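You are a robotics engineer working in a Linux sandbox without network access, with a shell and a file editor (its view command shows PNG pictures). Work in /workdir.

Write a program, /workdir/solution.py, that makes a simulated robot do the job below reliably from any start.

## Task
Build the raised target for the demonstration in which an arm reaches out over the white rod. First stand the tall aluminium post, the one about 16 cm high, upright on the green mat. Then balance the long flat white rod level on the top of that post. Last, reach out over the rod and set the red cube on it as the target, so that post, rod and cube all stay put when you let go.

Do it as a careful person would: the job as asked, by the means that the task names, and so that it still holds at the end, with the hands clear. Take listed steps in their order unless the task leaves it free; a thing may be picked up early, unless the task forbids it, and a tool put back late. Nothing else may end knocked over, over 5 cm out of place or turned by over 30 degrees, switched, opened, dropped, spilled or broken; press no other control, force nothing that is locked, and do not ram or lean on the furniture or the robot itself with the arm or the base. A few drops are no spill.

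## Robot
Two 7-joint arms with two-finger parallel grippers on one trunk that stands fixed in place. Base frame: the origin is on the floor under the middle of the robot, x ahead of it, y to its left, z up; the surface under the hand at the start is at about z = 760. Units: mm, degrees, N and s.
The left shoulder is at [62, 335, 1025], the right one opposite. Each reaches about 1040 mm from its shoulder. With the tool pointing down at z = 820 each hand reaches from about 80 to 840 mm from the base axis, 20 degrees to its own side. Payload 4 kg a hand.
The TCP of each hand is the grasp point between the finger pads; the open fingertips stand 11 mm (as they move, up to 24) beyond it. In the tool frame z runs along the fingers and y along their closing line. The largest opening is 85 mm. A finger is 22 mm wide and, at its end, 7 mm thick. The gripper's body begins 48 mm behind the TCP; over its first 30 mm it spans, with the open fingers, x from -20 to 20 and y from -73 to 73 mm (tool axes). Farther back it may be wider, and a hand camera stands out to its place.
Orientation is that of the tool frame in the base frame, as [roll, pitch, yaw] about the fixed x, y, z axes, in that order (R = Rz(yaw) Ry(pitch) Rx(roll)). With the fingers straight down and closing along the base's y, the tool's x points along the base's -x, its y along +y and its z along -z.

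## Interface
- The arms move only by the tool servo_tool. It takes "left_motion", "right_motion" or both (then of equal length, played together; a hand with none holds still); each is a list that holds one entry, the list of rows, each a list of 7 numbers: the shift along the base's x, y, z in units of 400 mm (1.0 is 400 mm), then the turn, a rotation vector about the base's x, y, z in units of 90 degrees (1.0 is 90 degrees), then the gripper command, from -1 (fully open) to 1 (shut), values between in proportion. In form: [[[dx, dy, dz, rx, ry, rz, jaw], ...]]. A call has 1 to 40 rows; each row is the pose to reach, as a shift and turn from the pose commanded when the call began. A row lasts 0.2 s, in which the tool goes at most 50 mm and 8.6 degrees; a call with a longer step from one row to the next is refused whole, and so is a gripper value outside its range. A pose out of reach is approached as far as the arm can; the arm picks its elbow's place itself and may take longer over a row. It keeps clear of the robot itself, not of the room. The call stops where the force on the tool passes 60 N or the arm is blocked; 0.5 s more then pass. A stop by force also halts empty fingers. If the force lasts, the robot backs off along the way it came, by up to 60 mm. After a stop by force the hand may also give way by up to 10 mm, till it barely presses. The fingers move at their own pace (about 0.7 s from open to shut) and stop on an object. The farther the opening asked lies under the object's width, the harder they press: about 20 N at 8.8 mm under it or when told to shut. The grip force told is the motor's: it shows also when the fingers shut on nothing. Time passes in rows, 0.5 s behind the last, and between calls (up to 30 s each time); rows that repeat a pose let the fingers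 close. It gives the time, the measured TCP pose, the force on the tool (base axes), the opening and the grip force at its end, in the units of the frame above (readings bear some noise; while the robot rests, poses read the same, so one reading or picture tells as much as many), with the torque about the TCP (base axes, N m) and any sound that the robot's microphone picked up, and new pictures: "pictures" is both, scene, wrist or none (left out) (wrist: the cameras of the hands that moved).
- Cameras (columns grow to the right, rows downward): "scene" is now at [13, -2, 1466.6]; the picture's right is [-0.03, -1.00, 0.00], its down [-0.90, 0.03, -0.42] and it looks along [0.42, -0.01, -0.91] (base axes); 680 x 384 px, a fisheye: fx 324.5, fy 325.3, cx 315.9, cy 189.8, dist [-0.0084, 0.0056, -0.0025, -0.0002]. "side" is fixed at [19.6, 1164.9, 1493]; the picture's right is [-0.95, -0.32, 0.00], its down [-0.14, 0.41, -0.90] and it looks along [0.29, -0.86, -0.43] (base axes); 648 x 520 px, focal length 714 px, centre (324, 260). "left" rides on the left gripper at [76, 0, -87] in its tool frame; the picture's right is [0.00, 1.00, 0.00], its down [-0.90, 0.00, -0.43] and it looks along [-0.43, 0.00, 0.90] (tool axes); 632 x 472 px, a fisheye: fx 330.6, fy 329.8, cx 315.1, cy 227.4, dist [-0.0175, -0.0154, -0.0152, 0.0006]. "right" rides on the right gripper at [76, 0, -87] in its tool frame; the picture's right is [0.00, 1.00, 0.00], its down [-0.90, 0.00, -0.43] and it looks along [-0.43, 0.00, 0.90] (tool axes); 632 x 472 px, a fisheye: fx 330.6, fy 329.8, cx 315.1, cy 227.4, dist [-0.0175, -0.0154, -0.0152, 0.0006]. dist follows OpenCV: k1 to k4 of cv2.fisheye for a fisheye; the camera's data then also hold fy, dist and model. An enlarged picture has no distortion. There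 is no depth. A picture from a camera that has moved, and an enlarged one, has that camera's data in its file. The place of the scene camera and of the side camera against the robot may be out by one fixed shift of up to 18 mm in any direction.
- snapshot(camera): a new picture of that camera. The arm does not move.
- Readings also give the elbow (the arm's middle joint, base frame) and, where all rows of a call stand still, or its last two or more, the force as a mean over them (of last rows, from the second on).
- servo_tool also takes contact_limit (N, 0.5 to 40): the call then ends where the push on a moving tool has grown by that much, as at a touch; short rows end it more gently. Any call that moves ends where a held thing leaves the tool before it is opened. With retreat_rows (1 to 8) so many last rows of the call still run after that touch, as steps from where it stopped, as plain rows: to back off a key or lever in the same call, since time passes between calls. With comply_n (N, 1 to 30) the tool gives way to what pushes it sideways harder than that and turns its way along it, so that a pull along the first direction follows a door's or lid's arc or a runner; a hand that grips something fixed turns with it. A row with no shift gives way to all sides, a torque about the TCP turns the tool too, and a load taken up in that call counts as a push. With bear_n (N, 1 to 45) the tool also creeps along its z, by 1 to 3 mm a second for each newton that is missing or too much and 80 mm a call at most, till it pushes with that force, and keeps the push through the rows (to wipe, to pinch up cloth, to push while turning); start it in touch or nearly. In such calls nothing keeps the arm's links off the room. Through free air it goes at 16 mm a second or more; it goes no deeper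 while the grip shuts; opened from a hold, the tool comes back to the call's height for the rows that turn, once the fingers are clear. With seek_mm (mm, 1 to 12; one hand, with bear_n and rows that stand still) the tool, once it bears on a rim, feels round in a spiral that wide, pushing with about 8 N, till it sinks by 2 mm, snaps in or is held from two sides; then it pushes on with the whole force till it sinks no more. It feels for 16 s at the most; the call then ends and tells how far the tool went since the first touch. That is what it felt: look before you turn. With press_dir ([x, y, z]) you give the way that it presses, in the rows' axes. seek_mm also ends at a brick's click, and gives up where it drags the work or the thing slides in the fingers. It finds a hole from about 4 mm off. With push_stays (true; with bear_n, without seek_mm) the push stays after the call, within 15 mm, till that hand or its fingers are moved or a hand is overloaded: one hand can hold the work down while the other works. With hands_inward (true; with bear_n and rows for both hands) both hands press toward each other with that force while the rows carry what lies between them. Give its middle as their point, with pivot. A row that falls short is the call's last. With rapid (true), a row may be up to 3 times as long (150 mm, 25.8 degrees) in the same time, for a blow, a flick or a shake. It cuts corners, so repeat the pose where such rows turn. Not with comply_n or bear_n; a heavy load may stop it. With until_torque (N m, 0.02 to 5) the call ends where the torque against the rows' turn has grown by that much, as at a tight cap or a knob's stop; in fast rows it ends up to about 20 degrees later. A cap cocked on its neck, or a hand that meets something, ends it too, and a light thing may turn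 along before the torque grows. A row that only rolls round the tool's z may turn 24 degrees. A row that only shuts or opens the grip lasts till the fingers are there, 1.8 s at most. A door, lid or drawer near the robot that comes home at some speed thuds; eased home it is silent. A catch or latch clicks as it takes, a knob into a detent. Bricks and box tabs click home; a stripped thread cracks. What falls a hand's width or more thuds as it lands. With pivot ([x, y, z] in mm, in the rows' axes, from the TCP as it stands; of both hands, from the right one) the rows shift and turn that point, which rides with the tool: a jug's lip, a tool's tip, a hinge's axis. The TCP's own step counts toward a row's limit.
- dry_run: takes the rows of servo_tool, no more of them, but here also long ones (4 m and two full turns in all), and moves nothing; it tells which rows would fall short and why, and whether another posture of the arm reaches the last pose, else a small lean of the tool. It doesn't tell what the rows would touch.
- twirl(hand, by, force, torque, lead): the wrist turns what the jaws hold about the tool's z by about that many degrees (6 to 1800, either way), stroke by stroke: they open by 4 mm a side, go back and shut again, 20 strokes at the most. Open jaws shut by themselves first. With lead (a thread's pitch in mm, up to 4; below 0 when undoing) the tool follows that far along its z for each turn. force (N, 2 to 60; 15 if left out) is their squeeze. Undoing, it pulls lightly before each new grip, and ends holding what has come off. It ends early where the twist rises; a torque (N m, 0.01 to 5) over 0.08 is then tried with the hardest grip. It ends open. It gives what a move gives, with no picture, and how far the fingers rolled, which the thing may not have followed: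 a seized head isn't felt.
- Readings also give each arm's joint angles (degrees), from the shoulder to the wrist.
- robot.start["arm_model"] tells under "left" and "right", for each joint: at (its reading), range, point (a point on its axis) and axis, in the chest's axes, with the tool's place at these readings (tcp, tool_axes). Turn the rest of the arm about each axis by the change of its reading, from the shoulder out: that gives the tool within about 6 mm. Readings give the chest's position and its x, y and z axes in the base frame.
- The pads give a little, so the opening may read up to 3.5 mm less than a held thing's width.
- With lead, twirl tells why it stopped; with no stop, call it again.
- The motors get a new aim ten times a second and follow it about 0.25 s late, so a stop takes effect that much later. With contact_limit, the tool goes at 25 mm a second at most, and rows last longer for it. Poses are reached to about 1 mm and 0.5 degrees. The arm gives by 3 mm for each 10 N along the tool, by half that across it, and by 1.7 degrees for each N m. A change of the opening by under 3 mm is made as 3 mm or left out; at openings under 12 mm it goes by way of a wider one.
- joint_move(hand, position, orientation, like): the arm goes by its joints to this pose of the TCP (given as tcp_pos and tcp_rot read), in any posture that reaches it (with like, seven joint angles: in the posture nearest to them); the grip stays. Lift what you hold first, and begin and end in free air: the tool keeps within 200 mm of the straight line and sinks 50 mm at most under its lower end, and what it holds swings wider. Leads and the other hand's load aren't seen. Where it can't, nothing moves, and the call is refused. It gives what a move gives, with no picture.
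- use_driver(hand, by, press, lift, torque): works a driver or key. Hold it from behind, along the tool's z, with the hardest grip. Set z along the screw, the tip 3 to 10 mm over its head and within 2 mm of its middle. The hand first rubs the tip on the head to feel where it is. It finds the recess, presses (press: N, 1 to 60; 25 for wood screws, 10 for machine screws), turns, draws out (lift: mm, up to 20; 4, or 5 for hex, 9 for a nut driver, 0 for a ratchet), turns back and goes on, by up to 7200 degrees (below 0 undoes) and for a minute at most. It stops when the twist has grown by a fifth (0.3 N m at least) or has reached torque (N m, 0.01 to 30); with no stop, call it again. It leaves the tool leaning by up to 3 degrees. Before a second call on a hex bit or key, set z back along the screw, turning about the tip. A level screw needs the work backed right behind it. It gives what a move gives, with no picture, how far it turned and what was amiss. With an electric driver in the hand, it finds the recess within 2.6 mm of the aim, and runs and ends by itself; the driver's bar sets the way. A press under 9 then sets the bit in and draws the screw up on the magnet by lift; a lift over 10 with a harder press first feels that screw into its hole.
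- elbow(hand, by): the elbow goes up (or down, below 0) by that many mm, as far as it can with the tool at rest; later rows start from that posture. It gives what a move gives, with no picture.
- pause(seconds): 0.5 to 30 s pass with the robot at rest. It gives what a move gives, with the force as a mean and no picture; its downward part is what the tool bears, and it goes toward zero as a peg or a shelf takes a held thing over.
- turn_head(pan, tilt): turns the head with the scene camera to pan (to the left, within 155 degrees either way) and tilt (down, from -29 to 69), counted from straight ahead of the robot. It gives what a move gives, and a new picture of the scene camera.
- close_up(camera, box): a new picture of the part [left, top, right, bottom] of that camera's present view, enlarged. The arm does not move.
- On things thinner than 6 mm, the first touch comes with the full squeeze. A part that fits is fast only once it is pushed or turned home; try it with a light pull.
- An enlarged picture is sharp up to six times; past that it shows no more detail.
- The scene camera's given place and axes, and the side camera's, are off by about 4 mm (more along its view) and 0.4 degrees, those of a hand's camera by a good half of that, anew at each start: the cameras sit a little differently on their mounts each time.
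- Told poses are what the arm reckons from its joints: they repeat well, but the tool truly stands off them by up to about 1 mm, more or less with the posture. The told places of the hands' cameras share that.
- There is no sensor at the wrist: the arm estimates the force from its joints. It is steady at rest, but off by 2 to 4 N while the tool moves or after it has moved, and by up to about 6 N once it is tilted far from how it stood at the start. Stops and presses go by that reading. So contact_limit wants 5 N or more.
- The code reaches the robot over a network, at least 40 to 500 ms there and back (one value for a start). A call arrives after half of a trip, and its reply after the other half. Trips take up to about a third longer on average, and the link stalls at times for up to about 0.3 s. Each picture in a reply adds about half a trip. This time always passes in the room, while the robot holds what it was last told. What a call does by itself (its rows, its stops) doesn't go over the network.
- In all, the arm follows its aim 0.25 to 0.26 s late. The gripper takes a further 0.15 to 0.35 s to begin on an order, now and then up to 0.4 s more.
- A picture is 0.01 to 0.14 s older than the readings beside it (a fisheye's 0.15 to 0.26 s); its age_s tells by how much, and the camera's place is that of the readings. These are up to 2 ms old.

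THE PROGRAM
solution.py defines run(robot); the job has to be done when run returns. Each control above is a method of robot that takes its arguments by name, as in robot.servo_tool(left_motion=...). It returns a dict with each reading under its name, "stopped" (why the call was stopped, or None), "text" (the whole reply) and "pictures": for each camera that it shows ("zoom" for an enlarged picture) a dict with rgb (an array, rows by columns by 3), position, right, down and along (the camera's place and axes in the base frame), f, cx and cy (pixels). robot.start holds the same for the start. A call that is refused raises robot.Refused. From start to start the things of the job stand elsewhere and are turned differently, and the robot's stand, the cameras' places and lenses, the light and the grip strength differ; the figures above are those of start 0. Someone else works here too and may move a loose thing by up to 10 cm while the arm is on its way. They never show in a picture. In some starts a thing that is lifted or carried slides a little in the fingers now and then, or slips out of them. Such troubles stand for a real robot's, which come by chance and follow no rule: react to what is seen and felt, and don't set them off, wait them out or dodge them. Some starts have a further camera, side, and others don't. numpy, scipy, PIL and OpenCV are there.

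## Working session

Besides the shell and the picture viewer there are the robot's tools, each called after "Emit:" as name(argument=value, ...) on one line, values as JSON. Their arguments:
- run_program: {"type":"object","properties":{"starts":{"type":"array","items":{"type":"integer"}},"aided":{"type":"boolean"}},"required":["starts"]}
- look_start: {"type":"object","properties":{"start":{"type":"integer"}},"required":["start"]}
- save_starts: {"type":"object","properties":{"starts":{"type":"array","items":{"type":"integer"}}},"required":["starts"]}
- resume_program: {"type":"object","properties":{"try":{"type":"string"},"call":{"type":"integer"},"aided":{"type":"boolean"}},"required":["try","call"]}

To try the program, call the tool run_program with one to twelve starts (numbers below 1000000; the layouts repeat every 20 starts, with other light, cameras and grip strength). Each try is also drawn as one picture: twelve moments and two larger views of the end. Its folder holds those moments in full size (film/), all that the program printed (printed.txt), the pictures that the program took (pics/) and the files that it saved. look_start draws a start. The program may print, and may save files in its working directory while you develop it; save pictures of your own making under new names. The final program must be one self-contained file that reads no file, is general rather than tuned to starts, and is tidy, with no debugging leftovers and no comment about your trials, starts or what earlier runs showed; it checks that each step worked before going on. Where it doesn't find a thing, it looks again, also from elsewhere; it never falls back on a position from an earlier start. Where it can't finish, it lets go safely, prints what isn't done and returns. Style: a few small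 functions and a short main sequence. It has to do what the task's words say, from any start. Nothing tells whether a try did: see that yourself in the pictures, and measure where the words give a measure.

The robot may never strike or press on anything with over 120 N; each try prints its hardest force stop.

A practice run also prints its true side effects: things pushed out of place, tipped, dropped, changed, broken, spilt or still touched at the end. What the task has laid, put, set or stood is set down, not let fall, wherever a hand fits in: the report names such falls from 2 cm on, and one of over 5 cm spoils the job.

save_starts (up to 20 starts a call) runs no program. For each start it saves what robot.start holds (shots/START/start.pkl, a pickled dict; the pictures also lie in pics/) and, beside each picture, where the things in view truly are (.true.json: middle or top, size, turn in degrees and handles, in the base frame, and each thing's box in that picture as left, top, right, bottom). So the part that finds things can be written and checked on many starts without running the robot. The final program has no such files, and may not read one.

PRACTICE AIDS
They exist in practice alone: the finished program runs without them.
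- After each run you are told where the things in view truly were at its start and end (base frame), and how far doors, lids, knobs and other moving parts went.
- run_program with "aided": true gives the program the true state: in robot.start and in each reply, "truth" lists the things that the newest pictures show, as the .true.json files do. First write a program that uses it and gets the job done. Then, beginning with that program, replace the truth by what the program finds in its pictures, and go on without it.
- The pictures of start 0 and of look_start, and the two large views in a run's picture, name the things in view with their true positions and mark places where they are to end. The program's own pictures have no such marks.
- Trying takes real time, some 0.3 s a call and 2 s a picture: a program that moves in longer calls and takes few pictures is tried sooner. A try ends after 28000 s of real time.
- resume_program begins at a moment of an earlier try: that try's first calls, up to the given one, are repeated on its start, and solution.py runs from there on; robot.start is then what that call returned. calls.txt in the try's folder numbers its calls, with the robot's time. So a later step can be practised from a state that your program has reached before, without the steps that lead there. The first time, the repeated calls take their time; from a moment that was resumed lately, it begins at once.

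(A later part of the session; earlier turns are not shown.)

View /workdir/dev/ends_043.png

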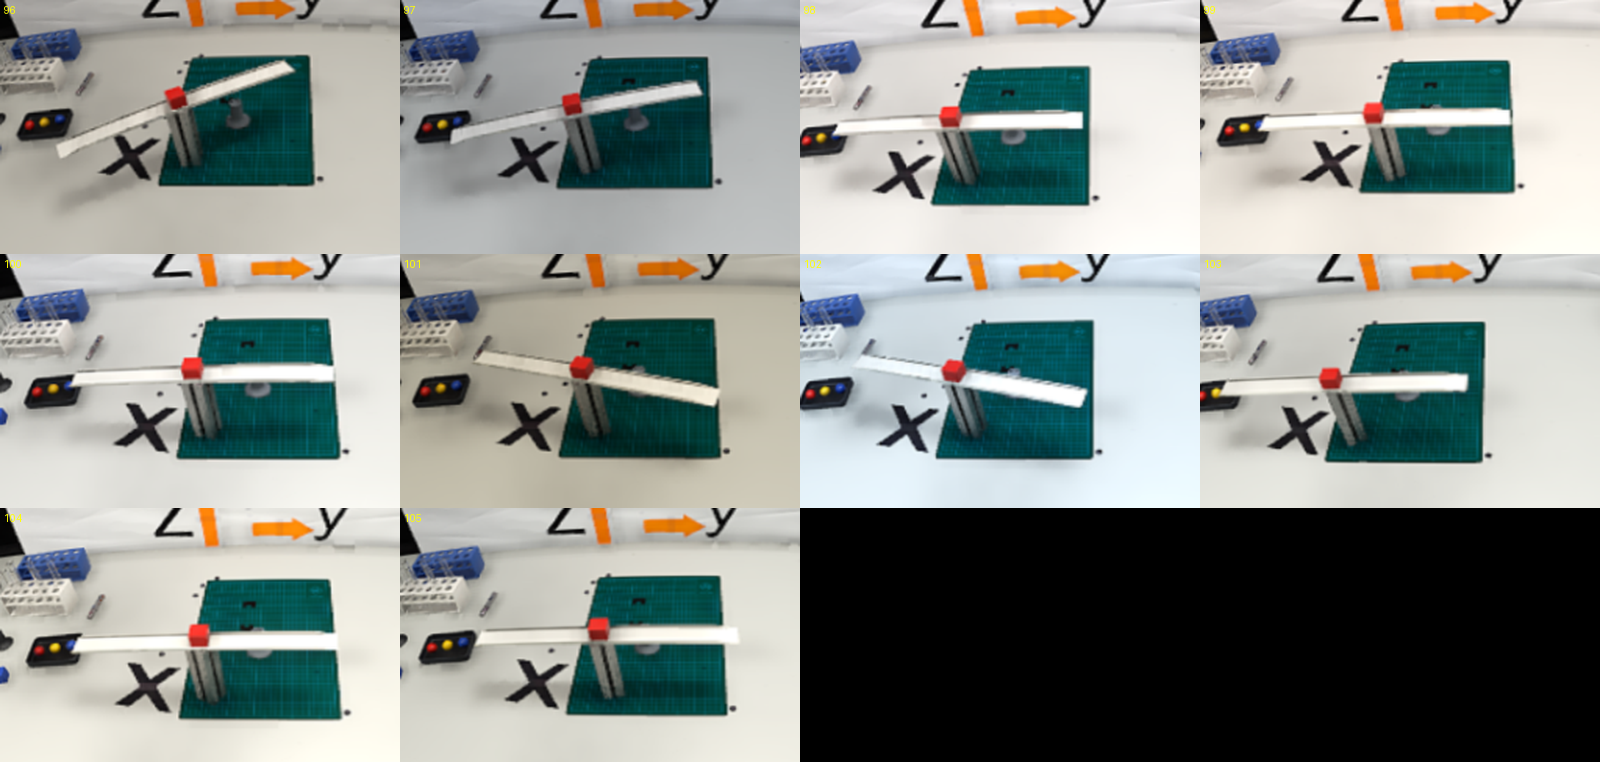

